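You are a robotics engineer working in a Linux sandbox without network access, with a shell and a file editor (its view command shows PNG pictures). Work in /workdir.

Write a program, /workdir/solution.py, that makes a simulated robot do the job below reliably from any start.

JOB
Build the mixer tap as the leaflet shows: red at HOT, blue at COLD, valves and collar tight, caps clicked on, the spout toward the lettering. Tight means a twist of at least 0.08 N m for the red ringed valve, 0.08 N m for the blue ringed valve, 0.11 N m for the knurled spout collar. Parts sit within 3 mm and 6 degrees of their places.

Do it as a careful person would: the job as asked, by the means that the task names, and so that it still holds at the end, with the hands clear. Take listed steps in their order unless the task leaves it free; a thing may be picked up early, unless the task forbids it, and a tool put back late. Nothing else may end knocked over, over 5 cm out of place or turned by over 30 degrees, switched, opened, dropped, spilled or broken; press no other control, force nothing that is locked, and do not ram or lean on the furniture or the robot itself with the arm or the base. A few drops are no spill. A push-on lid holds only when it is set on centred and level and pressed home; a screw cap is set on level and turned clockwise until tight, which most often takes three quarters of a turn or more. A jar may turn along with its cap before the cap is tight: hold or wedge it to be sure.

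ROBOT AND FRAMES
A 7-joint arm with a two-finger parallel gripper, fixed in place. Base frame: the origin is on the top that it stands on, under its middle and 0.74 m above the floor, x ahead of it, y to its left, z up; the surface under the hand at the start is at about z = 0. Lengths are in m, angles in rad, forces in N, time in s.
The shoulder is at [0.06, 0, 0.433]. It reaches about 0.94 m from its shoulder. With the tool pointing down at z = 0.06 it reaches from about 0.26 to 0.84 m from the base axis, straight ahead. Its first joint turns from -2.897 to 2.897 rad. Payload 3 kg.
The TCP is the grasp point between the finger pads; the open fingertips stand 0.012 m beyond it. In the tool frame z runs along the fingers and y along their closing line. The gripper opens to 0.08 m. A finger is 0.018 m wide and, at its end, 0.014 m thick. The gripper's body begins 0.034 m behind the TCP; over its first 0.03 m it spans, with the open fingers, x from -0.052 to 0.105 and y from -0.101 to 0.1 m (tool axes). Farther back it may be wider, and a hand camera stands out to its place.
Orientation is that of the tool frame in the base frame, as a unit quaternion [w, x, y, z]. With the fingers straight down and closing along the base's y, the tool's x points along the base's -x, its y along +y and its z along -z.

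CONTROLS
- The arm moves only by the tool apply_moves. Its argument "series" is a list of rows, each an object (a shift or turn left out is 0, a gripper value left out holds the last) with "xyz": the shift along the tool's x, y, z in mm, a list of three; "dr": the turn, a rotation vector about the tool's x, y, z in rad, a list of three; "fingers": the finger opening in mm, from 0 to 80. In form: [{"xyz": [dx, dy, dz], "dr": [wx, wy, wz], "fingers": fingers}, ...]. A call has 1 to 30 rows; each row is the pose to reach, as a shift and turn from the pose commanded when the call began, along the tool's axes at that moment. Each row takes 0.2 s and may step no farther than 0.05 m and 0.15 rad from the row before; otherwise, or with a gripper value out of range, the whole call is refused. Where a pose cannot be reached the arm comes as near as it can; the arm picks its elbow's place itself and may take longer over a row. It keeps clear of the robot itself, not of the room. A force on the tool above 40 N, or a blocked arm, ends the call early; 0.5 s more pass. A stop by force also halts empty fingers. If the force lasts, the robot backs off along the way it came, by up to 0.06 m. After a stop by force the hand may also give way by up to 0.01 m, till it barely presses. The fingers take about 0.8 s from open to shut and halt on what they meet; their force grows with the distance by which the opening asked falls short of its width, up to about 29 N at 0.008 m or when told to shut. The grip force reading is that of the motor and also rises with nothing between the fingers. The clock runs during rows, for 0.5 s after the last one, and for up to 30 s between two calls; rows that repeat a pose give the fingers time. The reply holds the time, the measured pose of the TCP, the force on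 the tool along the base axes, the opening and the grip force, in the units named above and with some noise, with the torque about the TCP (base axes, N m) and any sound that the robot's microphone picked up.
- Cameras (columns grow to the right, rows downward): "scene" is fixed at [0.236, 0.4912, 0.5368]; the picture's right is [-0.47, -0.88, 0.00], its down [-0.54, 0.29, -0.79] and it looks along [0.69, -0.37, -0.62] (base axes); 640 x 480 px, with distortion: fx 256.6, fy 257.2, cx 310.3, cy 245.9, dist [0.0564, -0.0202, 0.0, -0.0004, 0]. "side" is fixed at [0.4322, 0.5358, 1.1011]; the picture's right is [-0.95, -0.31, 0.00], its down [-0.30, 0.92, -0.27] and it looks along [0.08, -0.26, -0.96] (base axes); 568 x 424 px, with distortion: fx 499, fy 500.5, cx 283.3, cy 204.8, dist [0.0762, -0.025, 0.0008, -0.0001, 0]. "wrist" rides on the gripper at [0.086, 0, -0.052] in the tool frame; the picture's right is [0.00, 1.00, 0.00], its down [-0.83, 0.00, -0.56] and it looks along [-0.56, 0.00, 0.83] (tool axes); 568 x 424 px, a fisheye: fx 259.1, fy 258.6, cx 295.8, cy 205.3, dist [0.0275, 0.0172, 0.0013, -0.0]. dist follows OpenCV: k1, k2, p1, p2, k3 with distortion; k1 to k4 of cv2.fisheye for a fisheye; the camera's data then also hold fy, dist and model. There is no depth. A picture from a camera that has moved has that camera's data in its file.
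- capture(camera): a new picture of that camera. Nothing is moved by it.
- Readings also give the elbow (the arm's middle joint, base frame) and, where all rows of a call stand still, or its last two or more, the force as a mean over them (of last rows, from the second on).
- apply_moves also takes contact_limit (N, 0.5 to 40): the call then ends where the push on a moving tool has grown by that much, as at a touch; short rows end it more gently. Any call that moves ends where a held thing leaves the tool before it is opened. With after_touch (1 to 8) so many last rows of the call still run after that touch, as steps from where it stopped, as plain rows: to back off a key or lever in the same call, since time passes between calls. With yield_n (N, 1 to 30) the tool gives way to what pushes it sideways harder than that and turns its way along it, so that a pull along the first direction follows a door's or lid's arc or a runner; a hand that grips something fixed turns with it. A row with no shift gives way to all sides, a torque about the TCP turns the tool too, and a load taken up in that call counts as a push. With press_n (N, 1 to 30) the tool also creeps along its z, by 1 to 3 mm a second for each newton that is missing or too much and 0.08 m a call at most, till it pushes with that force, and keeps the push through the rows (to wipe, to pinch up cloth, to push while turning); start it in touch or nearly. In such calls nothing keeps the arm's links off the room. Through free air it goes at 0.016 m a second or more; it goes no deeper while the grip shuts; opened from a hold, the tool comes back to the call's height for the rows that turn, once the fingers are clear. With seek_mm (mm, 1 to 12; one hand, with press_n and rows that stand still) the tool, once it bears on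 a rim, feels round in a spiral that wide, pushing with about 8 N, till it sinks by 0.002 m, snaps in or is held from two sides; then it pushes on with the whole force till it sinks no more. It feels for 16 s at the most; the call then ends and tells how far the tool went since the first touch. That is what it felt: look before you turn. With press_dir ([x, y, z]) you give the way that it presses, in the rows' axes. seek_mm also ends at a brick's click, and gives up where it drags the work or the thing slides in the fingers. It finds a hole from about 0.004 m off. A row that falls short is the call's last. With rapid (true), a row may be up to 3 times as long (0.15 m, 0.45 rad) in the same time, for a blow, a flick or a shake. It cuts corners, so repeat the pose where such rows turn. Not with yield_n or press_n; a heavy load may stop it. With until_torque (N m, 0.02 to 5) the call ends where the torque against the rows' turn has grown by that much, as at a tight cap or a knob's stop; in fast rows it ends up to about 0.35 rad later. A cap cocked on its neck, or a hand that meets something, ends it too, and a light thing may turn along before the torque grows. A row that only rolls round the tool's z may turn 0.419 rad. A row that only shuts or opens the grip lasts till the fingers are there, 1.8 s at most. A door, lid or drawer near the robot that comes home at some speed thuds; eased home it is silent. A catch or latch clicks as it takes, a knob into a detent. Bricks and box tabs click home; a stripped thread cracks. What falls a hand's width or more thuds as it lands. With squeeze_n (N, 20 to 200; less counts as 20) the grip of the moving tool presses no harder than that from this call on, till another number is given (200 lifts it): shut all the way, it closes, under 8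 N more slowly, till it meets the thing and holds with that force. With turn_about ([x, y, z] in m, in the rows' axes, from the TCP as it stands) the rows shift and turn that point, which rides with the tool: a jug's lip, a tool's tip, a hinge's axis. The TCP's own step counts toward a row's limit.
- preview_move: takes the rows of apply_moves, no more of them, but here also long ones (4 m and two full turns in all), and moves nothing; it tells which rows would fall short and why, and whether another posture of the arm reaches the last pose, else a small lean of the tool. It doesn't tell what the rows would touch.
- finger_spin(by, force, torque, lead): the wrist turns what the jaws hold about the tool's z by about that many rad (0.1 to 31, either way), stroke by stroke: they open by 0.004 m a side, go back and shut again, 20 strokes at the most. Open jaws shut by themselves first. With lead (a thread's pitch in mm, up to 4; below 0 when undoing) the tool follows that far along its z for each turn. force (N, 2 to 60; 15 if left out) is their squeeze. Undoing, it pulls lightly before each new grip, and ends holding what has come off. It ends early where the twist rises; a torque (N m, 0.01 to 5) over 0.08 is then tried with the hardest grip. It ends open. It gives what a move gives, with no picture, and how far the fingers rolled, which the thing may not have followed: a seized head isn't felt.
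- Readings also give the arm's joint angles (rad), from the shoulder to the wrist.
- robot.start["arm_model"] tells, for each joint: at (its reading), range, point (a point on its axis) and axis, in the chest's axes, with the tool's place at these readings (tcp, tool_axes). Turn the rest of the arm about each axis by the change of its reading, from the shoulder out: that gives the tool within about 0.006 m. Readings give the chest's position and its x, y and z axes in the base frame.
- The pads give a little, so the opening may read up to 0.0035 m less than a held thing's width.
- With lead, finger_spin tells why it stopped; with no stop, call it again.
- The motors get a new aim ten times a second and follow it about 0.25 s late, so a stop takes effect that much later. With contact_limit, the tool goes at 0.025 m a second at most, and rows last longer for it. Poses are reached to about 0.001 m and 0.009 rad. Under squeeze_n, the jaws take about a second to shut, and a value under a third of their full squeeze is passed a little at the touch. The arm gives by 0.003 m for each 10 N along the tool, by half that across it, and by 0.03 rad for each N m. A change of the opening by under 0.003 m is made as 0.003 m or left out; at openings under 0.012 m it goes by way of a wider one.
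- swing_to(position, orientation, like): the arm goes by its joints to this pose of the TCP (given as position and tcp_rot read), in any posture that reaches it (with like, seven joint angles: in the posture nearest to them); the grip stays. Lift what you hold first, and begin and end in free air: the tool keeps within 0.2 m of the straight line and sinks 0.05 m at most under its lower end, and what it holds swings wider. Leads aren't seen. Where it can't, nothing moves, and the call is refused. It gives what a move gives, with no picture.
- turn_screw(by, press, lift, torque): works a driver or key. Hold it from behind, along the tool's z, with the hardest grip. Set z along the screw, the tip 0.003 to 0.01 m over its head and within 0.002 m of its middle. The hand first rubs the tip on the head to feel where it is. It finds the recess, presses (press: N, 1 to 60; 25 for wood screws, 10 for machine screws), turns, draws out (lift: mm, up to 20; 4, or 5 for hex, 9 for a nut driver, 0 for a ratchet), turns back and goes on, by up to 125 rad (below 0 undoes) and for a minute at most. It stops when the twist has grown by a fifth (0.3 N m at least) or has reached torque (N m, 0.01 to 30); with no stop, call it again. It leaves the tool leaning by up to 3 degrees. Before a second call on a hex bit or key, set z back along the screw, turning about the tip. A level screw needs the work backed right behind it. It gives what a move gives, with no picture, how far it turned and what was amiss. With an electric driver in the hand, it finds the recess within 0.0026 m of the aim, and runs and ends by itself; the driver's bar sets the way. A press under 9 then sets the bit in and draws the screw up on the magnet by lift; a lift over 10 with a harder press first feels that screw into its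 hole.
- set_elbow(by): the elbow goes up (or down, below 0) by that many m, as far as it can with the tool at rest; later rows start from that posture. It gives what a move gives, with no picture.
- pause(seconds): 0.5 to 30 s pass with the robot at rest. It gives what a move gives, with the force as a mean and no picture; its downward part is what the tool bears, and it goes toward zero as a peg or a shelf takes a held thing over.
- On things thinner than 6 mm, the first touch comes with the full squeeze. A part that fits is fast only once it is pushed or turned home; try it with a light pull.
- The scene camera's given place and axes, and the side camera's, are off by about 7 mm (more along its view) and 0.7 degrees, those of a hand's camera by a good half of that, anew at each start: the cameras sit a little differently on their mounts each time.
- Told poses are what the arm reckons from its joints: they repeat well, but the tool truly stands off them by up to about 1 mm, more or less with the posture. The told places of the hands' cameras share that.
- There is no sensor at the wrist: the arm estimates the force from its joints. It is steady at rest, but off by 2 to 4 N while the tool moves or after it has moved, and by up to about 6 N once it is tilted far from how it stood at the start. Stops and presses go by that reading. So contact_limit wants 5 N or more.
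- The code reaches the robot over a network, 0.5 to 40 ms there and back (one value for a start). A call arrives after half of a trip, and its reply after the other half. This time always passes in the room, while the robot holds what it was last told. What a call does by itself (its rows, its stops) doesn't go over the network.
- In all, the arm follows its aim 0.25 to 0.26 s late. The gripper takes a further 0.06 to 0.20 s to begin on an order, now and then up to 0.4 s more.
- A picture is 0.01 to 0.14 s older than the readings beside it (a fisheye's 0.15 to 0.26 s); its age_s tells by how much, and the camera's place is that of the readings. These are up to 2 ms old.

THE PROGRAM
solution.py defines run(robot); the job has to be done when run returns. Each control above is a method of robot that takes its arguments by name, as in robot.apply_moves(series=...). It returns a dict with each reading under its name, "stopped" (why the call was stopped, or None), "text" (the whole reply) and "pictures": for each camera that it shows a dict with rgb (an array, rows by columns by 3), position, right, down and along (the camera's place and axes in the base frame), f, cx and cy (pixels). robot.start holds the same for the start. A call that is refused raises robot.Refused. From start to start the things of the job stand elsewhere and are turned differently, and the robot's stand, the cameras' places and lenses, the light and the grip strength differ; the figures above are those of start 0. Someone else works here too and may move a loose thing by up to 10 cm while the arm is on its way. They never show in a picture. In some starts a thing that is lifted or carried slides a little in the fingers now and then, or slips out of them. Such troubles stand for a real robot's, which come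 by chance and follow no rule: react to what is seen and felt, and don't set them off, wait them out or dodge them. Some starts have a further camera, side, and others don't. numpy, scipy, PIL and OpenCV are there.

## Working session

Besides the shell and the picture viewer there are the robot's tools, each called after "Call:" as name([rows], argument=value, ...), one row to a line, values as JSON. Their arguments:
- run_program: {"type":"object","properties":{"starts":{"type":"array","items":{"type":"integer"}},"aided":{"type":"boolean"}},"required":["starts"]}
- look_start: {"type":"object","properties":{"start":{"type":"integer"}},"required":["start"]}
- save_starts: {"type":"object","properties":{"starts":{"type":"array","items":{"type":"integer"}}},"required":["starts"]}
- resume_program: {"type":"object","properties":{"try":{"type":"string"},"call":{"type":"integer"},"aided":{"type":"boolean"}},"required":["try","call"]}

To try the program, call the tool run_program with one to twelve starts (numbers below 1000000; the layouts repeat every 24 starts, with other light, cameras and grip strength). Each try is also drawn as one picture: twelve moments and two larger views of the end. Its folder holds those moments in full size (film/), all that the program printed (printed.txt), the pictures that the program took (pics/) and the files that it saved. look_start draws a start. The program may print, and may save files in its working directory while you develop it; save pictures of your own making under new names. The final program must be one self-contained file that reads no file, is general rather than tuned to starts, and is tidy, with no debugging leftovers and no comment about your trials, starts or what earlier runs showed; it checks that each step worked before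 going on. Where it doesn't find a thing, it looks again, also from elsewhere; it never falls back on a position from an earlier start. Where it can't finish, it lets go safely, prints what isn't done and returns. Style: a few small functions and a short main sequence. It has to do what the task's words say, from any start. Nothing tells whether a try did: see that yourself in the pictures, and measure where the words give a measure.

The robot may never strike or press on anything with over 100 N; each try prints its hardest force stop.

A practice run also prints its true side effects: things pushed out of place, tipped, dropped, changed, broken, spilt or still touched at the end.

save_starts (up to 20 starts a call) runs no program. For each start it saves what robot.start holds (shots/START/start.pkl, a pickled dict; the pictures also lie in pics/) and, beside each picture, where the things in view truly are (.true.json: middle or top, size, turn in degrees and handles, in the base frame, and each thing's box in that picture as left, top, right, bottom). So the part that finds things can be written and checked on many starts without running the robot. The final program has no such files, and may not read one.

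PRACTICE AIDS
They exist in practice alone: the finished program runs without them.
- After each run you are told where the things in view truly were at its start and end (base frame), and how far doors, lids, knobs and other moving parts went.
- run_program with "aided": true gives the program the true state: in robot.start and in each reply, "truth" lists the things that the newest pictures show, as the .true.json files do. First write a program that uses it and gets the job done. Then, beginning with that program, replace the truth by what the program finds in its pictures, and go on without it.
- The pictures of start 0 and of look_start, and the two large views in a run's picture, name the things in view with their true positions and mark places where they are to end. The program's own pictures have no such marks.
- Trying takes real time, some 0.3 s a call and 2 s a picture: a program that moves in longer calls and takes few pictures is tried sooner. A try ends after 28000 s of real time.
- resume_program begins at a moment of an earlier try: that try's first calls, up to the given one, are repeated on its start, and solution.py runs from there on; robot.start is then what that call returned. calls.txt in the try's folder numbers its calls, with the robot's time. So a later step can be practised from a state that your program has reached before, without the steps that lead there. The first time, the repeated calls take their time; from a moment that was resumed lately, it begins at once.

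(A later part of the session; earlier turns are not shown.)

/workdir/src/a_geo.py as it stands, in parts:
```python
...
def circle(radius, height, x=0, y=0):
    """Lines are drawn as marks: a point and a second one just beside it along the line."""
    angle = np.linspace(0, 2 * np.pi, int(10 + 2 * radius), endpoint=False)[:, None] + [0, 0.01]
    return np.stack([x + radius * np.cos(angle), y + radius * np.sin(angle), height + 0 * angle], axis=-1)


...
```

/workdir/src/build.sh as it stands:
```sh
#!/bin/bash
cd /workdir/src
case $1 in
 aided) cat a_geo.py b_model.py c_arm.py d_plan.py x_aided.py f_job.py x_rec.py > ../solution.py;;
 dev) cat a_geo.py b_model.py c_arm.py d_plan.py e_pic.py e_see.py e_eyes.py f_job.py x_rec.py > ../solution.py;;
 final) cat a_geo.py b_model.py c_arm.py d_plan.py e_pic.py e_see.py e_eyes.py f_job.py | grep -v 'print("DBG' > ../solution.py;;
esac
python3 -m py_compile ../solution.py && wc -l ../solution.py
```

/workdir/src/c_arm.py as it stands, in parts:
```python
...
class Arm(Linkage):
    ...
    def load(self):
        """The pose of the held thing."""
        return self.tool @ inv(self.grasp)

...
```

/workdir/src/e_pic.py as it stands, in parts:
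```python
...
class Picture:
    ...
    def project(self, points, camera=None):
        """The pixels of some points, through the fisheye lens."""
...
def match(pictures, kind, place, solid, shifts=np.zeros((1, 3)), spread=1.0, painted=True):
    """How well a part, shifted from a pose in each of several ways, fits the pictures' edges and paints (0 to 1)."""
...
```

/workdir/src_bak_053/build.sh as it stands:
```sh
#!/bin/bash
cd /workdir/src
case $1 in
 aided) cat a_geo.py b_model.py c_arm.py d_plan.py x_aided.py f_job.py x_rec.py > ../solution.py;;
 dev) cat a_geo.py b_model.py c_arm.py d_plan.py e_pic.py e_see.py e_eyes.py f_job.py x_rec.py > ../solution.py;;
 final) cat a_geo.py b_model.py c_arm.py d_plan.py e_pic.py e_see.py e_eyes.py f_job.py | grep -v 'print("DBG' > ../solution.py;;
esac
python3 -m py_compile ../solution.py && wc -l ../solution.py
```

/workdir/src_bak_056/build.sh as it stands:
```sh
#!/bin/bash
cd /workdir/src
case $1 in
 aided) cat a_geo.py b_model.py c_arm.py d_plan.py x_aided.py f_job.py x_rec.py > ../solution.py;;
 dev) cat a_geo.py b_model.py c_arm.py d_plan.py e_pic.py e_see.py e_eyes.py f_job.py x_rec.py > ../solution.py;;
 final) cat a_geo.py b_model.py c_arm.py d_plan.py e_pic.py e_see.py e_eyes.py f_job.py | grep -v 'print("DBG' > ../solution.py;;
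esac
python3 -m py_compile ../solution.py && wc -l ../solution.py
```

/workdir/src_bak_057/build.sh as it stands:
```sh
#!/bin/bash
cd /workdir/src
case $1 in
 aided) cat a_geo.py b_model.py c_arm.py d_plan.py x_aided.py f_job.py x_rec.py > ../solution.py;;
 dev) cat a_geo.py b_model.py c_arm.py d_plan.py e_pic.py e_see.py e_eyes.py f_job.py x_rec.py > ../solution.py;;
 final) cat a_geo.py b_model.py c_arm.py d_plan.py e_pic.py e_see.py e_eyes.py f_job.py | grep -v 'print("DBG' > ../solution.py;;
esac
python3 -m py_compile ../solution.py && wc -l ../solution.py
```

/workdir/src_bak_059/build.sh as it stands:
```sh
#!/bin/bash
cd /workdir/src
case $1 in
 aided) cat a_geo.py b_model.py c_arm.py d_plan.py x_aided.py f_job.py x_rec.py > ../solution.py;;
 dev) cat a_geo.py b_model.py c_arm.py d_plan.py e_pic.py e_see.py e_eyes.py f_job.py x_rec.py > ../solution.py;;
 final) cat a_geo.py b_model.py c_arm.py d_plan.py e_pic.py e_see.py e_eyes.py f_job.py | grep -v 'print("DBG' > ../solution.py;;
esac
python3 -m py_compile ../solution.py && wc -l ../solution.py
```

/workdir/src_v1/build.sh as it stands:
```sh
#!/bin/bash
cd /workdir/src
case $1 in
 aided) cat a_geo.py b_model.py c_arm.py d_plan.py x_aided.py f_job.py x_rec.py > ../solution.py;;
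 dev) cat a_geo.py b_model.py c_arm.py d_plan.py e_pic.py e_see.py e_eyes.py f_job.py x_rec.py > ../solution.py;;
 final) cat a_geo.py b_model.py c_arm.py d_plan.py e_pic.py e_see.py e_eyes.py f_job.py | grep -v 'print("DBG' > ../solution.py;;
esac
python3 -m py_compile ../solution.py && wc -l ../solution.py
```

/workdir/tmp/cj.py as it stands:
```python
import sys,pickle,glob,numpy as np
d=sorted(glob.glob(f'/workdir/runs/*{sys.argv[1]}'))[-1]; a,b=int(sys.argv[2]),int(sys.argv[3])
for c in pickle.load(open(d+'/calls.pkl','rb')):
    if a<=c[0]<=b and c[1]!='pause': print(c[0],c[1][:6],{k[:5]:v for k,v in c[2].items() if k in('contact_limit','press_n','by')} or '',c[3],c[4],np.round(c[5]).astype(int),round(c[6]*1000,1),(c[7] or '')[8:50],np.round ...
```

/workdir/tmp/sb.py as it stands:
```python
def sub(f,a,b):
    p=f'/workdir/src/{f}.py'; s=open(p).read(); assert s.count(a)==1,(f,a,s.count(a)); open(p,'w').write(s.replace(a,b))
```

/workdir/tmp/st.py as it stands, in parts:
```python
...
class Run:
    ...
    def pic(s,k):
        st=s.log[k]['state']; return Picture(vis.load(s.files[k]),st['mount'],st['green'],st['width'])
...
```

Call:
run_program(starts=[195,196,198,187], aided=true)

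```text
start 195: the program ran to its end; ended at 1069 s after 512 calls; force stops 0; side effects: none; picture: runs/060_start195/film.png
truly, at the start (base frame, m): valve shroud middle [0.758, -0.303, 0.012], turned 28.0 degrees; cross handle middle [0.796, -0.166, 0.009], turned -180.0 degrees; valve shroud middle [0.09, -0.317, 0.012], turned -116.0 degrees; cross handle middle [0.221, -0.255, 0.009], turned -111.0 degrees; spout bush middle [0.616, -0.102, 0.02], turned -88.0 degrees; swan neck spout middle [0.234, -0.405, 0.106], turned -90.0 degrees; red ringed valve middle [0.545, -0.377, 0.011], turned 37.0 degrees; red handle cap middle [0.577, -0.147, 0.007], turned 140.0 degrees; blue ringed valve middle [0.416, -0.446, 0.011], turned 87.0 degrees; blue handle cap middle [0.221, -0.324, 0.007], turned 103.0 degrees; knurled spout collar middle [0.124, -0.215, 0.014], turned -28.0 degrees
truly, at the end (base frame, m): valve shroud middle [0.36, -0.27, 0.086], turned -31.0 degrees; cross handle middle [0.54, -0.27, 0.107], turned -180.0 degrees; valve shroud middle [0.54, -0.27, 0.086], turned -87.0 degrees; cross handle middle [0.36, -0.27, 0.107], turned 179.0 degrees; spout bush middle [0.45, -0.271, 0.07], turned -102.0 degrees; swan neck spout middle [0.451, -0.21, 0.163], turned 180.0 degrees; red ringed valve middle [0.54, -0.27, 0.089], turned 136.0 degrees; red handle cap middle [0.54, -0.27, 0.123], turned 126.0 degrees; blue ringed valve middle [0.36, -0.27, 0.089], turned -135.0 degrees; blue handle cap middle [0.36, -0.27, 0.123], turned 179.0 degrees; knurled spout collar middle [0.45, -0.27, 0.082], turned 17.0 degrees
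The tap is built. | cpu 124

start 196: the program ran to its end; ended at 1412 s after 740 calls; force stops 1, the hardest at 40 N; side effects: none; picture: runs/060_start196/film.png
truly, at the start (base frame, m): valve shroud middle [0.404, 0.18, 0.012], turned -82.0 degrees; cross handle middle [0.489, 0.085, 0.009], turned -51.0 degrees; valve shroud middle [0.696, 0.094, 0.012], turned -75.0 degrees; cross handle middle [0.658, 0.005, 0.009], turned -176.0 degrees; spout bush middle [0.269, 0.252, 0.02], turned -36.0 degrees; swan neck spout middle [0.816, 0.355, 0.106], turned 90.0 degrees; red ringed valve middle [0.52, 0.407, 0.011], turned 117.0 degrees; red handle cap middle [0.366, 0.365, 0.007], turned -136.0 degrees; blue ringed valve middle [0.698, 0.402, 0.011], turned -115.0 degrees; blue handle cap middle [0.847, 0.185, 0.007], turned 124.0 degrees; knurled spout collar middle [0.825, 0.002, 0.014], turned 76.0 degrees
truly, at the end (base frame, m): valve shroud middle [0.51, 0.22, 0.086], turned -82.0 degrees; cross handle middle [0.51, 0.22, 0.107], turned 1.0 degrees; valve shroud middle [0.69, 0.22, 0.086], turned -61.0 degrees; cross handle middle [0.69, 0.22, 0.107], turned -179.0 degrees; spout bush middle [0.6, 0.22, 0.07], turned 166.0 degrees; swan neck spout middle [0.601, 0.16, 0.163], turned 0.0 degrees; red ringed valve middle [0.51, 0.22, 0.089], turned -13.0 degrees; red handle cap middle [0.51, 0.22, 0.123], turned 179.0 degrees; blue ringed valve middle [0.69, 0.22, 0.089], turned -150.0 degrees; blue handle cap middle [0.69, 0.22, 0.123], turned 94.0 degrees; knurled spout collar middle [0.6, 0.22, 0.082], turned 112.0 degrees
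Trying again: the bush slipped out of the fingers
Trying again: the bush slipped out of the fingers
Trying again: the spout slipped out of the fingers
The tap is built. | cpu 188

start 198: the program ran to its end; ended at 1186 s after 573 calls; force stops 0; side effects: none; picture: runs/060_start198/film.png
truly, at the start (base frame, m): valve shroud middle [0.405, 0.422, 0.012], turned -67.0 degrees; cross handle middle [0.728, 0.254, 0.009], turned -144.0 degrees; valve shroud middle [0.288, -0.028, 0.012], turned 125.0 degrees; cross handle middle [0.353, 0.221, 0.009], turned 129.0 degrees; spout bush middle [0.786, 0.437, 0.02], turned -52.0 degrees; swan neck spout middle [0.452, -0.121, 0.106], turned -45.0 degrees; red ringed valve middle [0.646, 0.116, 0.011], turned 81.0 degrees; red handle cap middle [0.762, 0.37, 0.007], turned -35.0 degrees; blue ringed valve middle [0.545, 0.037, 0.011], turned -63.0 degrees; blue handle cap middle [0.378, -0.072, 0.007], turned 106.0 degrees; knurled spout collar middle [0.299, -0.187, 0.014], turned -61.0 degrees
truly, at the end (base frame, m): valve shroud middle [0.445, 0.064, 0.086], turned -141.0 degrees; cross handle middle [0.573, 0.191, 0.107], turned -136.0 degrees; valve shroud middle [0.573, 0.192, 0.086], turned 140.0 degrees; cross handle middle [0.445, 0.064, 0.107], turned 46.0 degrees; spout bush middle [0.509, 0.127, 0.07], turned 172.0 degrees; swan neck spout middle [0.466, 0.17, 0.163], turned -135.0 degrees; red ringed valve middle [0.573, 0.191, 0.089], turned -121.0 degrees; red handle cap middle [0.573, 0.191, 0.123], turned -21.0 degrees; blue ringed valve middle [0.445, 0.064, 0.089], turned -91.0 degrees; blue handle cap middle [0.445, 0.064, 0.123], turned 121.0 degrees; knurled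 spout collar middle [0.509, 0.127, 0.082], turned -31.0 degrees
The tap is built. | cpu 152

start 187: the program ran to its end; ended at 1273 s after 618 calls; force stops 0; side effects: none; picture: runs/060_start187/film.png
truly, at the start (base frame, m): valve shroud middle [0.43, 0.733, 0.012], turned -120.0 degrees; cross handle middle [0.242, 0.672, 0.009], turned -32.0 degrees; valve shroud middle [0.185, 0.388, 0.012], turned 127.0 degrees; cross handle middle [0.227, 0.078, 0.009], turned -3.0 degrees; spout bush middle [0.171, 0.536, 0.02], turned -33.0 degrees; swan neck spout middle [0.455, 0.184, 0.106], turned 0.0 degrees; red ringed valve middle [0.406, 0.4, 0.011], turned 3.0 degrees; red handle cap middle [0.397, 0.673, 0.007], turned -137.0 degrees; blue ringed valve middle [0.503, 0.31, 0.011], turned 162.0 degrees; blue handle cap middle [0.285, 0.156, 0.007], turned 8.0 degrees; knurled spout collar middle [0.363, -0.048, 0.014], turned 107.0 degrees
truly, at the end (base frame, m): valve shroud middle [0.319, 0.31, 0.086], turned 75.0 degrees; cross handle middle [0.32, 0.49, 0.107], turned -1.0 degrees; valve shroud middle [0.32, 0.49, 0.086], turned 81.0 degrees; cross handle middle [0.32, 0.31, 0.107], turned 1.0 degrees; spout bush middle [0.321, 0.4, 0.071], turned -31.0 degrees; swan neck spout middle [0.259, 0.399, 0.162], turned -90.0 degrees; red ringed valve middle [0.32, 0.49, 0.089], turned 30.0 degrees; red handle cap middle [0.32, 0.49, 0.123], turned -92.0 degrees; blue ringed valve middle [0.32, 0.31, 0.089], turned 105.0 degrees; blue handle cap middle [0.32, 0.31, 0.123], turned 23.0 degrees; knurled spout collar middle [0.32, 0.4, 0.082], turned 151.0 degrees
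Trying again: the shroud is not where it was
The tap is built. | cpu 165
```

```bash
cd /workdir; for s in 195 196 198 187; do echo "== $s"; grep -E "DBG (==|search|new|gone|now|muddled|event|fault|travel|unwind|slid )|Trying" runs/060_start$s/log.txt | sed -e 's/\[\([0-9]*\)\]\(\[[0-9]*\]\)*/[\1]/' | awk '/muddled/{f=1} f' | cut -c1-150 | grep -v "DBG ==" | head -60; done
```

```text
== 195
DBG muddled
[32]DBG new bush [ 612. -101.   20.] 0.62
[39]DBG new handle [ 222. -254.    9.] 0.57
DBG search glance shroud
[45]DBG search tour 0
[49]DBG gone handle [612.  72.   9.] 0.0
DBG new blue cap [ 220. -323.    8.] 0.73
DBG search like collar
DBG search like collar
[55]DBG now collar 0 is shroud 0 0.79
== 196
DBG muddled
[19]DBG now collar 0 is shroud 0 0.7
DBG new handle [658.   4.   9.] 0.67
DBG event apply_moves call 90 197.8 None stopped in row 8: it sank and bears again, or is held from two sides; the commanded pose i [512. 226.  92.]
DBG event apply_moves call 124 321.3 None stopped in row 28: the force on the tool passed its limit at 40 N (the readings are from a [661. 408.  34.]
DBG slid [-35.3  12.8  -0. ] [-39.9  14.1   0. ]
[29]DBG gone blue valve [665. 415.  10.] 0.0
DBG new blue valve [673. 413.  10.] 0.6
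[47]DBG new blue cap [848. 185.   8.] 0.63
[53]DBG gone handle [ 58. 517.   9.] 0.0
DBG search glance bush
[78]DBG search tour 0
[86]DBG new bush [270. 252.  20.] 0.67
DBG new bush [313. 530.  12.] 0.43
DBG event apply_moves call 467 894.3 thud stopped in row 11: the held thing left the tool; the commanded pose is now the measured on [418. 274. 226.]
Trying again: the bush slipped out of the fingers
[95]DBG gone bush [313. 529.  12.] 0.19
DBG new collar [243. 310.  16.] 0.44
DBG new bush [325. 528.  12.] 0.26
[96]DBG gone bush [324. 532.  12.] 0.23
DBG search glance bush
[97]DBG new bush [325. 531.  12.] 0.25
DBG search tour 1
[100]DBG new bush [314. 527.  12.] 0.34
[111]DBG gone bush [314. 530.  12.] 0.19
DBG new bush [326. 529.  12.] 0.26
[112]DBG gone bush [324. 528.  12.] 0.23
DBG new bush [324. 522.  12.] 0.26
DBG search like collar
DBG search like collar
[116]DBG now collar 0 is bush 1 0.78
DBG event apply_moves call 563 1089.0 None stopped in row 15: the held thing left the tool; the commanded pose is now the measured on [525.  17.  77.]
Trying again: the bush slipped out of the fingers
DBG search glance bush
[122]DBG new bush [540.  42.  20.] 0.68
DBG event apply_moves call 670 1310.9 None stopped in row 2: the held thing left the tool; the commanded pose is now the measured one [802. 355. 254.]
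Trying again: the spout slipped out of the fingers
== 198
DBG muddled
DBG slid [100.6  -0.8   1.7] [100.4  -0.    0. ]
[19]DBG new handle [729. 255.   9.] 0.62
DBG slid [0.8 0.1 1. ] [0.3 0.3 0. ]
[28]DBG new blue cap [378. -75.   8.] 0.61
DBG event apply_moves call 188 450.1 None stopped in row 8: it sank and bears again, or is held from two sides; the commanded pose i [452.  63.  91.]
DBG search glance shroud
[47]DBG new shroud [764. 427.  20.] 0.29
[48]DBG gone shroud [768. 428.  20.] 0.15
DBG new bush [788. 435.  20.] 0.83
DBG search tour 0
[50]DBG gone handle [ 337. -466.    9.] 0.03
DBG new shroud [705. 757.  20.] 0.35
DBG search like collar
[60]DBG now collar 0 is shroud 0 0.77
== 187
DBG muddled
[30]DBG new bush [172. 535.  20.] 0.82
DBG new handle [243. 672.   9.] 0.5
DBG search glance shroud
[44]DBG search tour 0
[45]DBG new blue cap [285. 156.   8.] 0.54
DBG new shroud [191. 147.  20.] 0.34
DBG gone shroud [197. 153.  20.] 0.04
Trying again: the shroud is not where it was
DBG search glance shroud
[58]DBG new shroud [193. 150.  20.] 0.46
DBG search tour 1
[64]DBG search like handle
DBG search like handle
DBG search like handle
DBG search like collar
[74]DBG now collar 0 is shroud 0 0.8
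[89]DBG gone handle [ 595. -142.    9.] 0.01
DBG event apply_moves call 527 1067.8 None stopped in row 8: it sank and bears again, or is held from two sides; the commanded pose i [321. 400.  94.]
```

```bash
cd /workdir; grep -n -A22 "search tour 0" runs/060_start187/log.txt | cut -c1-160 | head -60; cd tmp; cat > t61.py <<'EOF'
from st import *
R=Run('060_start187'); ims=[]
for k in (53,54,55,56,57,58):
    p=R.pic(k); im=vis.load(R.files[k])['rgb'].copy(); px=p.project(np.array([[193,150,20.]]))[0]
    cv2.circle(im,tuple(px.astype(int)),40,(255,255,0),1); cv2.putText(im,str(k),(5,20),0,.7,(255,255,0),2); ims.append(im)
cv2.imwrite('a.png',np.vstack([np.hstack(ims[:3]),np.hstack(ims[3:])])[...,::-1])
EOF
python3 t61.py
```

```text
77:[44]DBG search tour 0
78-[45][46][47][48][49][50][51][52][53][54]DBG new blue cap [285. 156.   8.] 0.54
79-DBG new shroud [191. 147.  20.] 0.34
80-[55][56]DBG found shroud 0.44 [193. 151.  20.] 1
81-DBG plan inf 2.3
82-[57]DBG refit shroud 0.04 [ 3.3  1.8 -0. ]
83-DBG gone shroud [197. 153.  20.] 0.04
84-Trying again: the shroud is not where it was
85-DBG == shroud at COLD 643.0
86-DBG search glance shroud
87-[58]DBG new shroud [193. 150.  20.] 0.46
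88-[59][60]DBG found shroud 0.39 [193. 151.  20.] 1
89-DBG search tour 1
90-[61][62][63]DBG elbow 192 70
91-[64][65][66][67][68][69][70][71]DBG search like handle
92-DBG found handle 0.61 [ 598. -141.    9.] 0
93-DBG search like handle
94-[72]DBG found handle 0.69 [227.  78.   9.] 0
95-DBG search like handle
96-[73]DBG found handle 0.63 [243. 672.   9.] 0
97-DBG search like collar
98-[74]DBG now collar 0 is shroud 0 0.8
99-[75]DBG found shroud 0.81 [431. 733.  16.] 0
```

View /workdir/tmp/a.png

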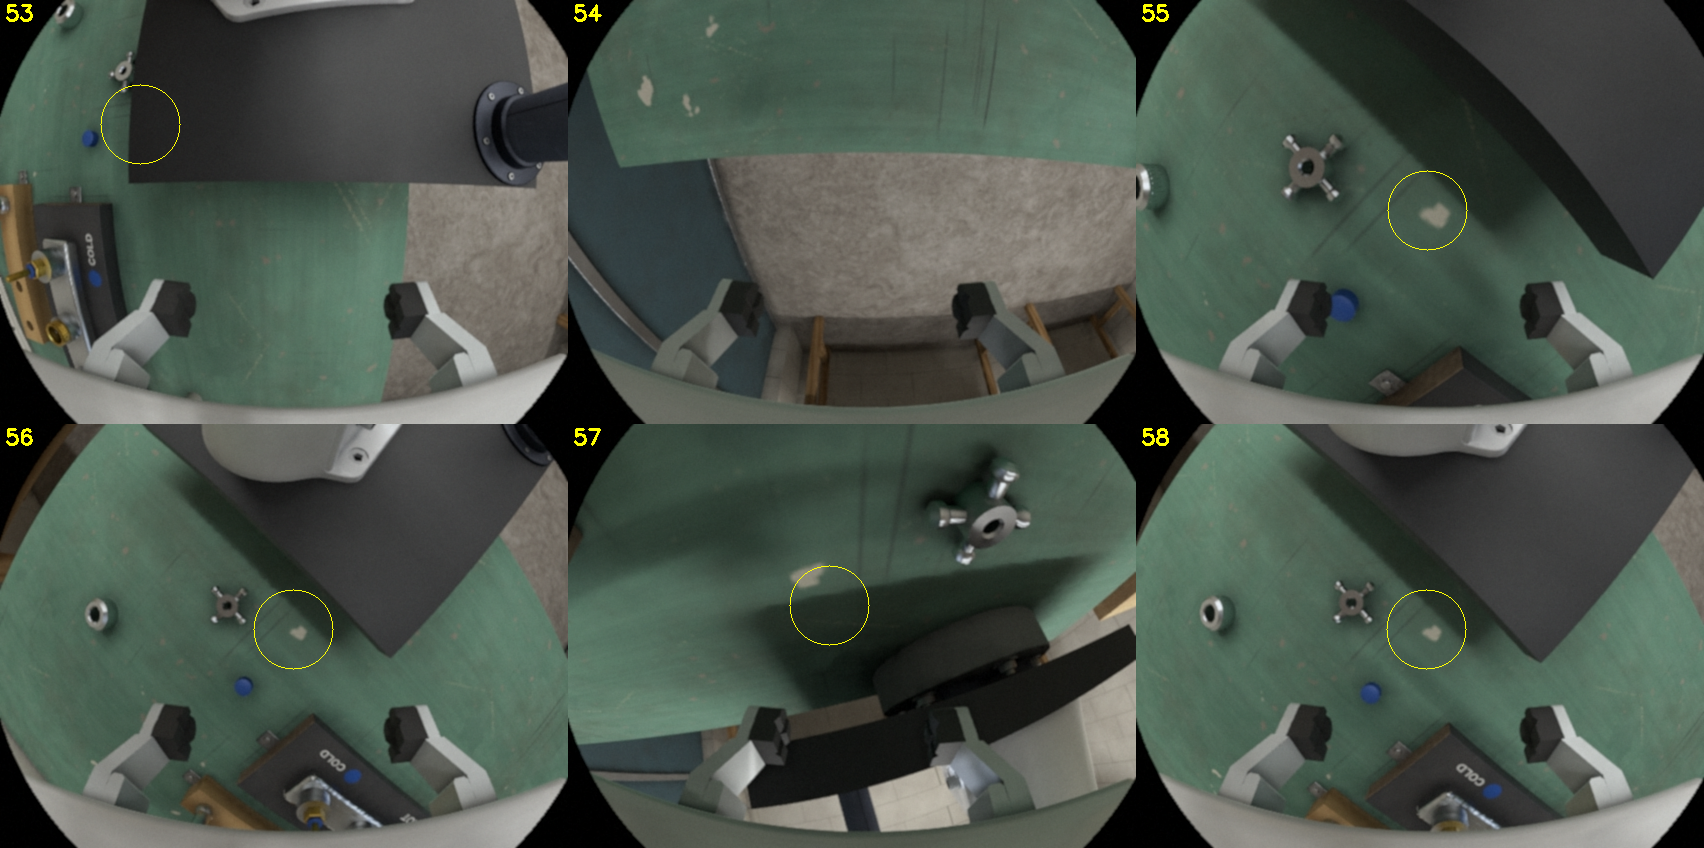

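```bash
cd /workdir; cat runs/0{45,49,50,51,56,57,59,60}_start*/log.txt | grep -o "DBG found.*" | python3 -c "
import sys,re,collections,numpy as np
d=collections.defaultdict(list)
for l in sys.stdin:
    m=re.match(r'DBG found (.*?) ([\d.]+) \[.*\] ?(\d)?',l)
    if m: d[(m[1],m[3])].append(float(m[2]))
for k,v in sorted(d.items(),key=str): v=np.sort(v); print(k,len(v),'low',v[v>0.24][:9],'med',np.median(v))
"
```

```text
('blue cap', '0') 70 low [0.66 0.66 0.68 0.69 0.7  0.7  0.71 0.71 0.72] med 0.77
('blue valve', '0') 147 low [0.27 0.45 0.5  0.51 0.53 0.53 0.54 0.54 0.54] med 0.62
('blue valve', '1') 11 low [0.54 0.58 0.62 0.64 0.64 0.64 0.64 0.65 0.65] med 0.64
('bush', '0') 72 low [0.74 0.74 0.77 0.77 0.78 0.78 0.78 0.79 0.79] med 0.81
('bush', '1') 12 low [0.3  0.32 0.77 0.77 0.77 0.78 0.79 0.84] med 0.545
('collar', '0') 94 low [0.61 0.62 0.63 0.63 0.63 0.63 0.63 0.63 0.64] med 0.69
('collar', '1') 2 low [0.62] med 0.31
('collar', '2') 2 low [0.71 0.72] med 0.715
('handle', '0') 154 low [0.52 0.52 0.53 0.53 0.53 0.54 0.54 0.55 0.55] med 0.63
('red cap', '0') 86 low [0.77 0.77 0.77 0.78 0.78 0.78 0.78 0.78 0.78] med 0.8
('red valve', '0') 159 low [0.29 0.52 0.52 0.53 0.53 0.54 0.54 0.54 0.54] med 0.6
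('red valve', '1') 5 low [0.68 0.7  0.71 0.71 0.71] med 0.71
('shroud', '0') 159 low [0.59 0.67 0.67 0.67 0.67 0.68 0.68 0.68 0.69] med 0.78
('shroud', '1') 6 low [0.34 0.35 0.39 0.44 0.6 ] med 0.37
```

```bash
cd /workdir/tmp; python3 - <<'EOF'
from sb import sub
sub('f_job','''                    if thing.score > least:
''','''                    if thing.score > least + 0.1 * bool(thing.rank):    # a stain may pass for a tumbled part
''')
EOF
python3 cj.py 060_start196 119 127; grep -B6 -A8 "call 124 " ../runs/060_start196/log.txt | cut -c1-170; for f in ../runs/0{49,50,51,54,55,56,57,59,60}_start*/log.txt; do grep -H -B1 "DBG slid " $f | grep -E "slid |event" | sed -e 's/.*runs.//' -e 's/.log.txt.//' | cut -c1-150; done | awk '/event/{e++; print} /slid/{n++} END{print n,"slides",e,"events"}'
```

```text
120 apply_ {'conta': 12} 2 [695.5 395.3  39.5] [ 0 -1  0] 0.0  [ 0.5  1.3  0.1  0.9 -0.3  1.  -0.9] line<settle
121 apply_ {'conta': 12} 1 [696.3 394.9  39.6] [-1  0  2] 0.0  [ 0.5  1.3  0.1  0.9 -0.3  1.  -0.9] line<settle
122 apply_ {'conta': 5} 8 [696.6 395.7  34.2] [-1  0  1] 0.0 in row 6: the force on the tool changed by [ 0.5  1.3  0.1  0.9 -0.3  1.  -0.9] line<slide
123 apply_  1 [697.  395.5  34. ] [-2 -1  5] 0.0  [ 0.5  1.3  0.1  0.9 -0.3  1.  -0.9] line<rise
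124 apply_ {'conta': 16} 29 [661.1 408.   34. ] [ 1 -1  2] 0.0 in row 28: the force on the tool passed it [ 0.5  1.2  0.2  1.2 -0.4  0.8 -1.1] line<slide
125 apply_  2 [660.8 408.2  73.6] [-1 -1  0] 0.0  [ 0.5  1.1  0.2  1.3 -0.4  0.8 -1.1] line<rise
126 apply_  4 [664.5 449.6  99.4] [-1  1 -1] 0.0  [ 0.5  1.1  0.2  1.2 -0.2  0.9 -0.8] pass_through<travel
127 apply_  2 [664.6 449.5  99.4] [-1  1 -1] 79.9  [ 0.5  1.1  0.2  1.2 -0.2  0.9 -0.8] fingers<travel<look_at
DBG height -0.5 0.67
DBG == blue valve at COLD 295.6
[27]DBG found blue valve 0.63 [705. 398.  10.] 0
DBG plan inf inf
DBG slide plan 4.8
[28]DBG refit blue valve 0.49 [ 0.5 -0.2  0. ]
DBG event apply_moves call 124 321.3 None stopped in row 28: the force on the tool passed its limit at 40 N (the readings are from a [661. 408.  34.]
DBG slid [-35.3  12.8  -0. ] [-39.9  14.1   0. ]
[29]DBG gone blue valve [665. 415.  10.] 0.0
DBG new blue valve [673. 413.  10.] 0.6
DBG found blue valve 0.0 [665. 415.  10.] 0
[30]DBG found blue valve 0.56 [673. 413.  10.] 0
DBG plan inf 1.6
[31]DBG refit blue valve 0.62 [-0.1 -0.3  0. ]
DBG grip blue valve 68.4 69 cost 1.6 tilt 0 [ 0.5  1.3  0.2  1.1 -0.3  0.7 -0.8]
057_start157DBG event apply_moves call 98 252.7 None stopped in row 5: the force on the tool passed its limit at 40 N (the readings are from af [ 598.
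060_start196DBG event apply_moves call 124 321.3 None stopped in row 28: the force on the tool passed its limit at 40 N (the readings are from a [661.
64 slides 2 events
```

```bash
cd /workdir; src/build.sh dev
```

```text
2142 ../solution.py
```

Call:
run_program(starts=[179,180,181,182,183,184,185,188,189,190,191,192], aided=true)

```text
start 179: the program ran to its end; ended at 918 s after 477 calls; force stops 1, the hardest at 40 N; side effects: none; picture: runs/061_start179/film.png
truly, at the start (base frame, m): valve shroud middle [0.16, 0.534, 0.012], turned 166.0 degrees; cross handle middle [0.343, 0.631, 0.009], turned 57.0 degrees; valve shroud middle [0.163, 0.376, 0.012], turned -138.0 degrees; cross handle middle [0.186, 0.102, 0.009], turned 134.0 degrees; spout bush middle [0.276, 0.749, 0.02], turned 54.0 degrees; swan neck spout middle [0.455, 0.084, 0.106], turned 0.0 degrees; red ringed valve middle [0.507, 0.331, 0.011], turned -150.0 degrees; red handle cap middle [0.303, 0.531, 0.007], turned 13.0 degrees; blue ringed valve middle [0.501, 0.292, 0.011], turned -159.0 degrees; blue handle cap middle [0.3, 0.069, 0.007], turned -29.0 degrees; knurled spout collar middle [0.245, -0.033, 0.014], turned 137.0 degrees; leaflet middle [0.66, 0.441, 0.133], turned -86.0 degrees
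truly, at the end (base frame, m): valve shroud middle [0.321, 0.39, 0.086], turned 136.0 degrees; cross handle middle [0.321, 0.39, 0.107], turned 0.0 degrees; valve shroud middle [0.32, 0.21, 0.086], turned 162.0 degrees; cross handle middle [0.32, 0.21, 0.107], turned -179.0 degrees; spout bush middle [0.32, 0.3, 0.071], turned 97.0 degrees; swan neck spout middle [0.26, 0.299, 0.163], turned -89.0 degrees; red ringed valve middle [0.32, 0.39, 0.089], turned 0.0 degrees; red handle cap middle [0.32, 0.39, 0.123], turned 13.0 degrees; blue ringed valve middle [0.32, 0.21, 0.089], turned 165.0 degrees; blue handle cap middle [0.32, 0.21, 0.123], turned 0.0 degrees; knurled spout collar middle [0.32, 0.3, 0.082], turned -149.0 degrees
Trying again: the handle slipped out of the fingers
The tap is built. | cpu 93

start 180: the program ran to its end; ended at 1343 s after 709 calls; force stops 1, the hardest at 40 N; side effects: none; picture: runs/061_start180/film.png
truly, at the start (base frame, m): valve shroud middle [0.25, 0.021, 0.012], turned -132.0 degrees; cross handle middle [0.236, -0.064, 0.009], turned -167.0 degrees; valve shroud middle [0.704, 0.296, 0.012], turned 167.0 degrees; cross handle middle [0.621, 0.036, 0.009], turned -92.0 degrees; spout bush middle [0.248, 0.274, 0.02], turned 164.0 degrees; swan neck spout middle [0.566, 0.305, 0.106], turned 90.0 degrees; red ringed valve middle [0.355, 0.262, 0.011], turned 112.0 degrees; red handle cap middle [0.15, 0.232, 0.007], turned -156.0 degrees; blue ringed valve middle [0.394, 0.261, 0.035], turned 99.0 degrees; blue handle cap middle [0.63, 0.127, 0.007], turned -35.0 degrees; knurled spout collar middle [0.748, 0.091, 0.014], turned -140.0 degrees; leaflet middle [0.277, 0.51, 0.133], turned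 1.0 degrees
truly, at the end (base frame, m): valve shroud middle [0.26, 0.17, 0.086], turned -73.0 degrees; cross handle middle [0.26, 0.17, 0.107], turned -90.0 degrees; valve shroud middle [0.44, 0.17, 0.086], turned -134.0 degrees; cross handle middle [0.44, 0.17, 0.107], turned -90.0 degrees; spout bush middle [0.35, 0.171, 0.071], turned 150.0 degrees; swan neck spout middle [0.351, 0.109, 0.162], turned 1.0 degrees; red ringed valve middle [0.26, 0.17, 0.089], turned -75.0 degrees; red handle cap middle [0.26, 0.17, 0.123], turned 174.0 degrees; blue ringed valve middle [0.44, 0.17, 0.089], turned 56.0 degrees; blue handle cap middle [0.44, 0.17, 0.123], turned -34.0 degrees; knurled spout collar middle [0.35, 0.17, 0.082], turned -48.0 degrees
Trying again: there is no room to grip the red valve
Trying again: the red valve slipped out of the fingers
The tap is built. | cpu 185

start 181: the program ran to its end; ended at 931 s after 488 calls; force stops 1, the hardest at 40 N; side effects: none; picture: runs/061_start181/film.png
truly, at the start (base frame, m): valve shroud middle [0.424, 0.313, 0.012], turned -42.0 degrees; cross handle middle [0.712, 0.217, 0.009], turned 8.0 degrees; valve shroud middle [0.361, 0.14, 0.012], turned 141.0 degrees; cross handle middle [0.261, 0.073, 0.009], turned -9.0 degrees; spout bush middle [0.628, 0.293, 0.02], turned 74.0 degrees; swan neck spout middle [0.452, -0.192, 0.106], turned -45.0 degrees; red ringed valve middle [0.657, -0.083, 0.011], turned -149.0 degrees; red handle cap middle [0.698, 0.042, 0.007], turned -179.0 degrees; blue ringed valve middle [0.602, -0.122, 0.011], turned 111.0 degrees; blue handle cap middle [0.38, -0.154, 0.007], turned -165.0 degrees; knurled spout collar middle [0.278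, -0.139, 0.014], turned 61.0 degrees
truly, at the end (base frame, m): valve shroud middle [0.573, 0.121, 0.086], turned -88.0 degrees; cross handle middle [0.573, 0.121, 0.107], turned -44.0 degrees; valve shroud middle [0.445, -0.007, 0.086], turned 110.0 degrees; cross handle middle [0.446, -0.007, 0.107], turned -45.0 degrees; spout bush middle [0.51, 0.056, 0.071], turned 75.0 degrees; swan neck spout middle [0.465, 0.098, 0.162], turned -133.0 degrees; red ringed valve middle [0.573, 0.12, 0.089], turned -30.0 degrees; red handle cap middle [0.573, 0.12, 0.123], turned -135.0 degrees; blue ringed valve middle [0.445, -0.007, 0.089], turned -86.0 degrees; blue handle cap middle [0.445, -0.007, 0.123], turned -135.0 degrees; knurled spout collar middle [0.509, 0.057, 0.082], turned 96.0 degrees
Trying again: the shroud is not where it was
The tap is built. | cpu 105

start 182: the program ran to its end; ended at 1043 s after 543 calls; force stops 0; side effects: none; picture: runs/061_start182/film.png
truly, at the start (base frame, m): valve shroud middle [0.323, 0.242, 0.012], turned 112.0 degrees; cross handle middle [0.084, 0.324, 0.009], turned 13.0 degrees; valve shroud middle [0.44, 0.314, 0.012], turned -21.0 degrees; cross handle middle [0.537, 0.676, 0.009], turned -151.0 degrees; spout bush middle [0.411, 0.375, 0.02], turned -160.0 degrees; swan neck spout middle [0.397, 0.687, 0.106], turned 135.0 degrees; red ringed valve middle [0.246, 0.468, 0.011], turned 129.0 degrees; red handle cap middle [0.254, 0.222, 0.007], turned 161.0 degrees; blue ringed valve middle [0.285, 0.639, 0.011], turned 128.0 degrees; blue handle cap middle [0.474, 0.622, 0.007], turned 160.0 degrees; knurled spout collar middle [0.649, 0.497, 0.014], turned -38.0 degrees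; leaflet middle [-0.019, 0.557, 0.133], turned 44.0 degrees
truly, at the end (base frame, m): valve shroud middle [0.276, 0.374, 0.086], turned 177.0 degrees; cross handle middle [0.276, 0.374, 0.107], turned -46.0 degrees; valve shroud middle [0.403, 0.502, 0.086], turned -17.0 degrees; cross handle middle [0.403, 0.502, 0.107], turned -136.0 degrees; spout bush middle [0.339, 0.439, 0.071], turned -177.0 degrees; swan neck spout middle [0.383, 0.397, 0.163], turned 45.0 degrees; red ringed valve middle [0.276, 0.375, 0.089], turned 40.0 degrees; red handle cap middle [0.276, 0.375, 0.123], turned 176.0 degrees; blue ringed valve middle [0.403, 0.502, 0.089], turned -106.0 degrees; blue handle cap middle [0.403, 0.502, 0.123], turned -156.0 degrees; knurled spout collar middle [0.34, 0.438, 0.082], turned -54.0 degrees
Trying again: the shroud is not where it was
Trying again: the shroud slipped out of the fingers
The tap is built. | cpu 123

start 183: the program ran to its end; ended at 890 s after 475 calls; force stops 0; side effects: none; picture: runs/061_start183/film.png
truly, at the start (base frame, m): valve shroud middle [0.748, 0.239, 0.012], turned -135.0 degrees; cross handle middle [0.487, 0.427, 0.009], turned -123.0 degrees; valve shroud middle [0.252, 0.224, 0.012], turned 168.0 degrees; cross handle middle [0.346, 0.324, 0.009], turned 153.0 degrees; spout bush middle [0.748, 0.315, 0.02], turned -79.0 degrees; swan neck spout middle [0.487, -0.015, 0.106], turned -45.0 degrees; red ringed valve middle [0.679, 0.116, 0.011], turned -37.0 degrees; red handle cap middle [0.811, 0.361, 0.007], turned 22.0 degrees; blue ringed valve middle [0.619, 0.117, 0.051], turned -135.0 degrees; blue handle cap middle [0.349, 0.092, 0.007], turned 36.0 degrees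; knurled spout collar middle [0.349, 0.021, 0.014], turned -140.0 degrees
truly, at the end (base frame, m): valve shroud middle [0.609, 0.297, 0.086], turned -150.0 degrees; cross handle middle [0.609, 0.297, 0.107], turned -135.0 degrees; valve shroud middle [0.481, 0.17, 0.086], turned 138.0 degrees; cross handle middle [0.481, 0.17, 0.107], turned 135.0 degrees; spout bush middle [0.545, 0.233, 0.071], turned -76.0 degrees; swan neck spout middle [0.502, 0.277, 0.163], turned -135.0 degrees; red ringed valve middle [0.608, 0.297, 0.089], turned 16.0 degrees; red handle cap middle [0.608, 0.297, 0.123], turned 22.0 degrees; blue ringed valve middle [0.481, 0.17, 0.089], turned -150.0 degrees; blue handle cap middle [0.481, 0.17, 0.123], turned 35.0 degrees; knurled spout collar middle [0.544, 0.233, 0.082], turned -120.0 degrees
The tap is built. | cpu 90

start 184: the program ran to its end; ended at 826 s after 482 calls; force stops 0; side effects: none; picture: runs/061_start184/film.png
truly, at the start (base frame, m): valve shroud middle [0.223, 0.404, 0.012], turned -21.0 degrees; cross handle middle [0.179, 0.239, 0.009], turned 44.0 degrees; valve shroud middle [0.667, 0.052, 0.012], turned 69.0 degrees; cross handle middle [0.451, 0.113, 0.009], turned 42.0 degrees; spout bush middle [0.313, 0.173, 0.02], turned -40.0 degrees; swan neck spout middle [0.666, 0.405, 0.106], turned 90.0 degrees; red ringed valve middle [0.409, 0.45, 0.011], turned -106.0 degrees; red handle cap middle [0.234, 0.346, 0.007], turned -77.0 degrees; blue ringed valve middle [0.501, 0.486, 0.011], turned -52.0 degrees; blue handle cap middle [0.691, 0.34, 0.007], turned -37.0 degrees; knurled spout collar middle [0.843, 0.251, 0.014], turned 88.0 degrees
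truly, at the end (base frame, m): valve shroud middle [0.359, 0.27, 0.086], turned -61.0 degrees; cross handle middle [0.36, 0.27, 0.107], turned -2.0 degrees; valve shroud middle [0.541, 0.27, 0.086], turned 114.0 degrees; cross handle middle [0.54, 0.27, 0.107], turned 93.0 degrees; spout bush middle [0.45, 0.27, 0.07], turned -56.0 degrees; swan neck spout middle [0.666, 0.405, 0.106], turned 90.0 degrees; red ringed valve middle [0.36, 0.27, 0.089], turned 15.0 degrees; red handle cap middle [0.36, 0.27, 0.123], turned -77.0 degrees; blue ringed valve middle [0.54, 0.27, 0.089], turned -117.0 degrees; blue handle cap middle [0.54, 0.27, 0.123], turned -7.0 degrees; knurled spout collar middle [0.867, 0.34, 0.014], turned 87.0 degrees
Trying again: there is no room to grip the collar
Trying again: there is no room to grip the collar
Trying again: there is no room to grip the collar
Stopped: there is no room to grip the collar. Not done: collar, spout | cpu 124

start 185: the program ran to its end; ended at 865 s after 463 calls; force stops 0; side effects: none; picture: runs/061_start185/film.png
truly, at the start (base frame, m): valve shroud middle [0.254, 0.256, 0.012], turned 134.0 degrees; cross handle middle [0.36, 0.143, 0.009], turned 103.0 degrees; valve shroud middle [0.582, 0.126, 0.012], turned 143.0 degrees; cross handle middle [0.501, 0.156, 0.009], turned -72.0 degrees; spout bush middle [0.123, 0.39, 0.02], turned -53.0 degrees; swan neck spout middle [0.716, 0.455, 0.106], turned 90.0 degrees; red ringed valve middle [0.46, 0.455, 0.051], turned 0.0 degrees; red handle cap middle [0.21, 0.4, 0.007], turned -170.0 degrees; blue ringed valve middle [0.536, 0.552, 0.011], turned -176.0 degrees; blue handle cap middle [0.736, 0.299, 0.007], turned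 54.0 degrees; knurled spout collar middle [0.815, 0.148, 0.014], turned -175.0 degrees; leaflet middle [0.295, 0.626, 0.133], turned 11.0 degrees
truly, at the end (base frame, m): valve shroud middle [0.411, 0.32, 0.086], turned 134.0 degrees; cross handle middle [0.41, 0.32, 0.107], turned 90.0 degrees; valve shroud middle [0.59, 0.321, 0.086], turned 173.0 degrees; cross handle middle [0.59, 0.32, 0.107], turned -90.0 degrees; spout bush middle [0.5, 0.32, 0.071], turned -94.0 degrees; swan neck spout middle [0.5, 0.26, 0.163], turned 0.0 degrees; red ringed valve middle [0.41, 0.32, 0.089], turned 47.0 degrees; red handle cap middle [0.41, 0.32, 0.123], turned 162.0 degrees; blue ringed valve middle [0.59, 0.32, 0.089], turned 180.0 degrees; blue handle cap middle [0.59, 0.32, 0.123], turned 99.0 degrees; knurled spout collar middle [0.5, 0.32, 0.082], turned -101.0 degrees
The tap is built. | cpu 77

start 188: the program ran to its end; ended at 882 s after 462 calls; force stops 0; side effects: none; picture: runs/061_start188/film.png
truly, at the start (base frame, m): valve shroud middle [0.15, 0.422, 0.012], turned -51.0 degrees; cross handle middle [0.25, 0.144, 0.009], turned 133.0 degrees; valve shroud middle [0.671, 0.15, 0.012], turned -162.0 degrees; cross handle middle [0.447, 0.074, 0.009], turned 72.0 degrees; spout bush middle [0.351, 0.223, 0.02], turned -114.0 degrees; swan neck spout middle [0.616, 0.455, 0.106], turned 90.0 degrees; red ringed valve middle [0.36, 0.404, 0.011], turned 87.0 degrees; red handle cap middle [0.057, 0.35, 0.007], turned 85.0 degrees; blue ringed valve middle [0.426, 0.414, 0.011], turned -92.0 degrees; blue handle cap middle [0.652, 0.308, 0.007], turned -159.0 degrees; knurled spout collar middle [0.74, 0.291, 0.014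], turned 98.0 degrees; leaflet middle [0.385, 0.614, 0.133], turned -6.0 degrees
truly, at the end (base frame, m): valve shroud middle [0.31, 0.32, 0.086], turned -96.0 degrees; cross handle middle [0.31, 0.32, 0.107], turned -179.0 degrees; valve shroud middle [0.49, 0.32, 0.086], turned -117.0 degrees; cross handle middle [0.49, 0.32, 0.107], turned 89.0 degrees; spout bush middle [0.4, 0.321, 0.071], turned -150.0 degrees; swan neck spout middle [0.399, 0.259, 0.162], turned 0.0 degrees; red ringed valve middle [0.31, 0.32, 0.089], turned 30.0 degrees; red handle cap middle [0.31, 0.32, 0.123], turned 70.0 degrees; blue ringed valve middle [0.49, 0.32, 0.089], turned -104.0 degrees; blue handle cap middle [0.49, 0.32, 0.123], turned -174.0 degrees; knurled spout collar middle [0.4, 0.32, 0.082], turned -172.0 degrees; leaflet middle [0.385, 0.614, 0.133], turned -6.0 degrees
The tap is built. | cpu 81

start 189: the program ran to its end; ended at 956 s after 486 calls; force stops 0; side effects: none; picture: runs/061_start189/film.png
truly, at the start (base frame, m): valve shroud middle [0.831, 0.299, 0.012], turned 106.0 degrees; cross handle middle [0.616, 0.377, 0.009], turned 33.0 degrees; valve shroud middle [0.522, 0.345, 0.012], turned 44.0 degrees; cross handle middle [0.373, -0.151, 0.009], turned -28.0 degrees; spout bush middle [0.786, 0.254, 0.02], turned 79.0 degrees; swan neck spout middle [0.522, -0.05, 0.106], turned -45.0 degrees; red ringed valve middle [0.74, 0.103, 0.011], turned 134.0 degrees; red handle cap middle [0.758, 0.199, 0.007], turned 108.0 degrees; blue ringed valve middle [0.609, 0.107, 0.011], turned 135.0 degrees; blue handle cap middle [0.445, 0.035, 0.007], turned -12.0 degrees; knurled spout collar middle [0.246, 0.215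, 0.014], turned 144.0 degrees
truly, at the end (base frame, m): valve shroud middle [0.643, 0.261, 0.086], turned 92.0 degrees; cross handle middle [0.644, 0.261, 0.107], turned 43.0 degrees; valve shroud middle [0.517, 0.134, 0.086], turned 0.0 degrees; cross handle middle [0.517, 0.134, 0.107], turned 45.0 degrees; spout bush middle [0.58, 0.198, 0.07], turned 109.0 degrees; swan neck spout middle [0.538, 0.242, 0.163], turned -136.0 degrees; red ringed valve middle [0.643, 0.262, 0.089], turned 15.0 degrees; red handle cap middle [0.643, 0.262, 0.123], turned 138.0 degrees; blue ringed valve middle [0.516, 0.134, 0.089], turned -90.0 degrees; blue handle cap middle [0.516, 0.134, 0.123], turned -27.0 degrees; knurled spout collar middle [0.58, 0.198, 0.082], turned 115.0 degrees
The tap is built. | cpu 111

start 190: the program ran to its end; ended at 977 s after 515 calls; force stops 0; side effects: none; picture: runs/061_start190/film.png
truly, at the start (base frame, m): valve shroud middle [0.654, 0.334, 0.012], turned 117.0 degrees; cross handle middle [0.756, 0.134, 0.009], turned -47.0 degrees; valve shroud middle [0.444, 0.136, 0.012], turned -159.0 degrees; cross handle middle [0.295, -0.012, 0.009], turned 5.0 degrees; spout bush middle [0.52, 0.264, 0.02], turned 157.0 degrees; swan neck spout middle [0.487, -0.156, 0.106], turned -45.0 degrees; red ringed valve middle [0.63, 0.051, 0.011], turned -63.0 degrees; red handle cap middle [0.678, 0.271, 0.007], turned 39.0 degrees; blue ringed valve middle [0.638, -0.068, 0.011], turned 128.0 degrees; blue handle cap middle [0.454, -0.09, 0.007], turned 78.0 degrees; knurled spout collar middle [0.364, -0.119, 0.014], turned -8.0 degrees
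truly, at the end (base frame, m): valve shroud middle [0.609, 0.156, 0.086], turned 87.0 degrees; cross handle middle [0.608, 0.156, 0.107], turned 45.0 degrees; valve shroud middle [0.481, 0.028, 0.086], turned -175.0 degrees; cross handle middle [0.481, 0.028, 0.107], turned 44.0 degrees; spout bush middle [0.545, 0.092, 0.071], turned 168.0 degrees; swan neck spout middle [0.502, 0.136, 0.163], turned -136.0 degrees; red ringed valve middle [0.608, 0.156, 0.089], turned -15.0 degrees; red handle cap middle [0.608, 0.156, 0.123], turned 60.0 degrees; blue ringed valve middle [0.481, 0.028, 0.089], turned -90.0 degrees; blue handle cap middle [0.481, 0.028, 0.123], turned 124.0 degrees; knurled spout collar middle [0.544, 0.092, 0.082], turned 7.0 degrees
Trying again: the fingers did not get round the blue cap
The tap is built. | cpu 102

start 191: the program ran to its end; ended at 971 s after 502 calls; force stops 0; side effects: none; picture: runs/061_start191/film.png
truly, at the start (base frame, m): valve shroud middle [0.355, 0.147, 0.012], turned 172.0 degrees; cross handle middle [0.21, 0.195, 0.009], turned 71.0 degrees; valve shroud middle [0.781, 0.316, 0.012], turned -84.0 degrees; cross handle middle [0.52, 0.076, 0.009], turned -23.0 degrees; spout bush middle [0.42, 0.422, 0.02], turned 177.0 degrees; swan neck spout middle [0.766, 0.405, 0.106], turned 90.0 degrees; red ringed valve middle [0.49, 0.465, 0.011], turned 93.0 degrees; red handle cap middle [0.299, 0.312, 0.007], turned 21.0 degrees; blue ringed valve middle [0.572, 0.445, 0.011], turned -90.0 degrees; blue handle cap middle [0.716, 0.357, 0.007], turned 110.0 degrees; knurled spout collar middle [0.804, 0.164, 0.014], turned 180.0 degrees; leaflet middle [0.485, 0.585, 0.133], turned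 -4.0 degrees
truly, at the end (base frame, m): valve shroud middle [0.46, 0.27, 0.086], turned 171.0 degrees; cross handle middle [0.46, 0.27, 0.107], turned 88.0 degrees; valve shroud middle [0.64, 0.271, 0.086], turned -130.0 degrees; cross handle middle [0.64, 0.27, 0.107], turned -93.0 degrees; swan neck spout middle [0.551, 0.209, 0.163], turned 1.0 degrees; red ringed valve middle [0.46, 0.27, 0.089], turned -16.0 degrees; red handle cap middle [0.46, 0.27, 0.123], turned 7.0 degrees; blue ringed valve middle [0.64, 0.27, 0.089], turned 163.0 degrees; blue handle cap middle [0.64, 0.27, 0.123], turned 80.0 degrees; knurled spout collar middle [0.55, 0.27, 0.082], turned 150.0 degrees; leaflet middle [0.485, 0.585, 0.133], turned -4.0 degrees
The tap is built. | cpu 88

start 192: the program ran to its end; ended at 657 s after 323 calls; force stops 0; side effects: none; picture: runs/061_start192/film.png
truly, at the start (base frame, m): valve shroud middle [0.819, 0.31, 0.012], turned -178.0 degrees; cross handle middle [0.708, 0.453, 0.009], turned 49.0 degrees; valve shroud middle [0.316, 0.303, 0.012], turned -147.0 degrees; cross handle middle [0.381, 0.237, 0.009], turned 45.0 degrees; spout bush middle [0.459, 0.339, 0.02], turned -56.0 degrees; swan neck spout middle [0.522, -0.05, 0.106], turned -45.0 degrees; red ringed valve middle [0.735, 0.102, 0.011], turned -57.0 degrees; red handle cap middle [0.726, 0.382, 0.007], turned -12.0 degrees; blue ringed valve middle [0.631, 0.118, 0.011], turned -40.0 degrees; blue handle cap middle [0.415, -0.009, 0.007], turned -33.0 degrees; knurled spout collar middle [0.435, -0.167, 0.014], turned 111.0 degrees
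truly, at the end (base frame, m): valve shroud middle [0.84, 0.402, 0.012], turned 175.0 degrees; cross handle middle [0.708, 0.453, 0.009], turned 49.0 degrees; valve shroud middle [0.517, 0.135, 0.086], turned -148.0 degrees; cross handle middle [0.381, 0.237, 0.009], turned 45.0 degrees; spout bush middle [0.459, 0.339, 0.02], turned -56.0 degrees; swan neck spout middle [0.522, -0.05, 0.106], turned -45.0 degrees; red ringed valve middle [0.643, 0.262, 0.089], turned -135.0 degrees; red handle cap middle [0.553, 0.453, 0.007], turned -11.0 degrees; blue ringed valve middle [0.516, 0.134, 0.089], turned 31.0 degrees; blue handle cap middle [0.415, -0.009, 0.007], turned -33.0 degrees; knurled spout collar middle [0.435, -0.167, 0.014], turned 111.0 degrees; leaflet middle [0.858, 0.015, 0.133], turned -139.0 degrees
Trying again: there is no room to grip the shroud
Trying again: there is no room to grip the shroud
Trying again: there is no room to grip the shroud
Stopped: there is no room to grip the shroud. Not done: shroud at HOT, handle at HOT, handle at COLD, red cap at HOT, blue cap at COLD, bush, collar, spout | cpu 129
```

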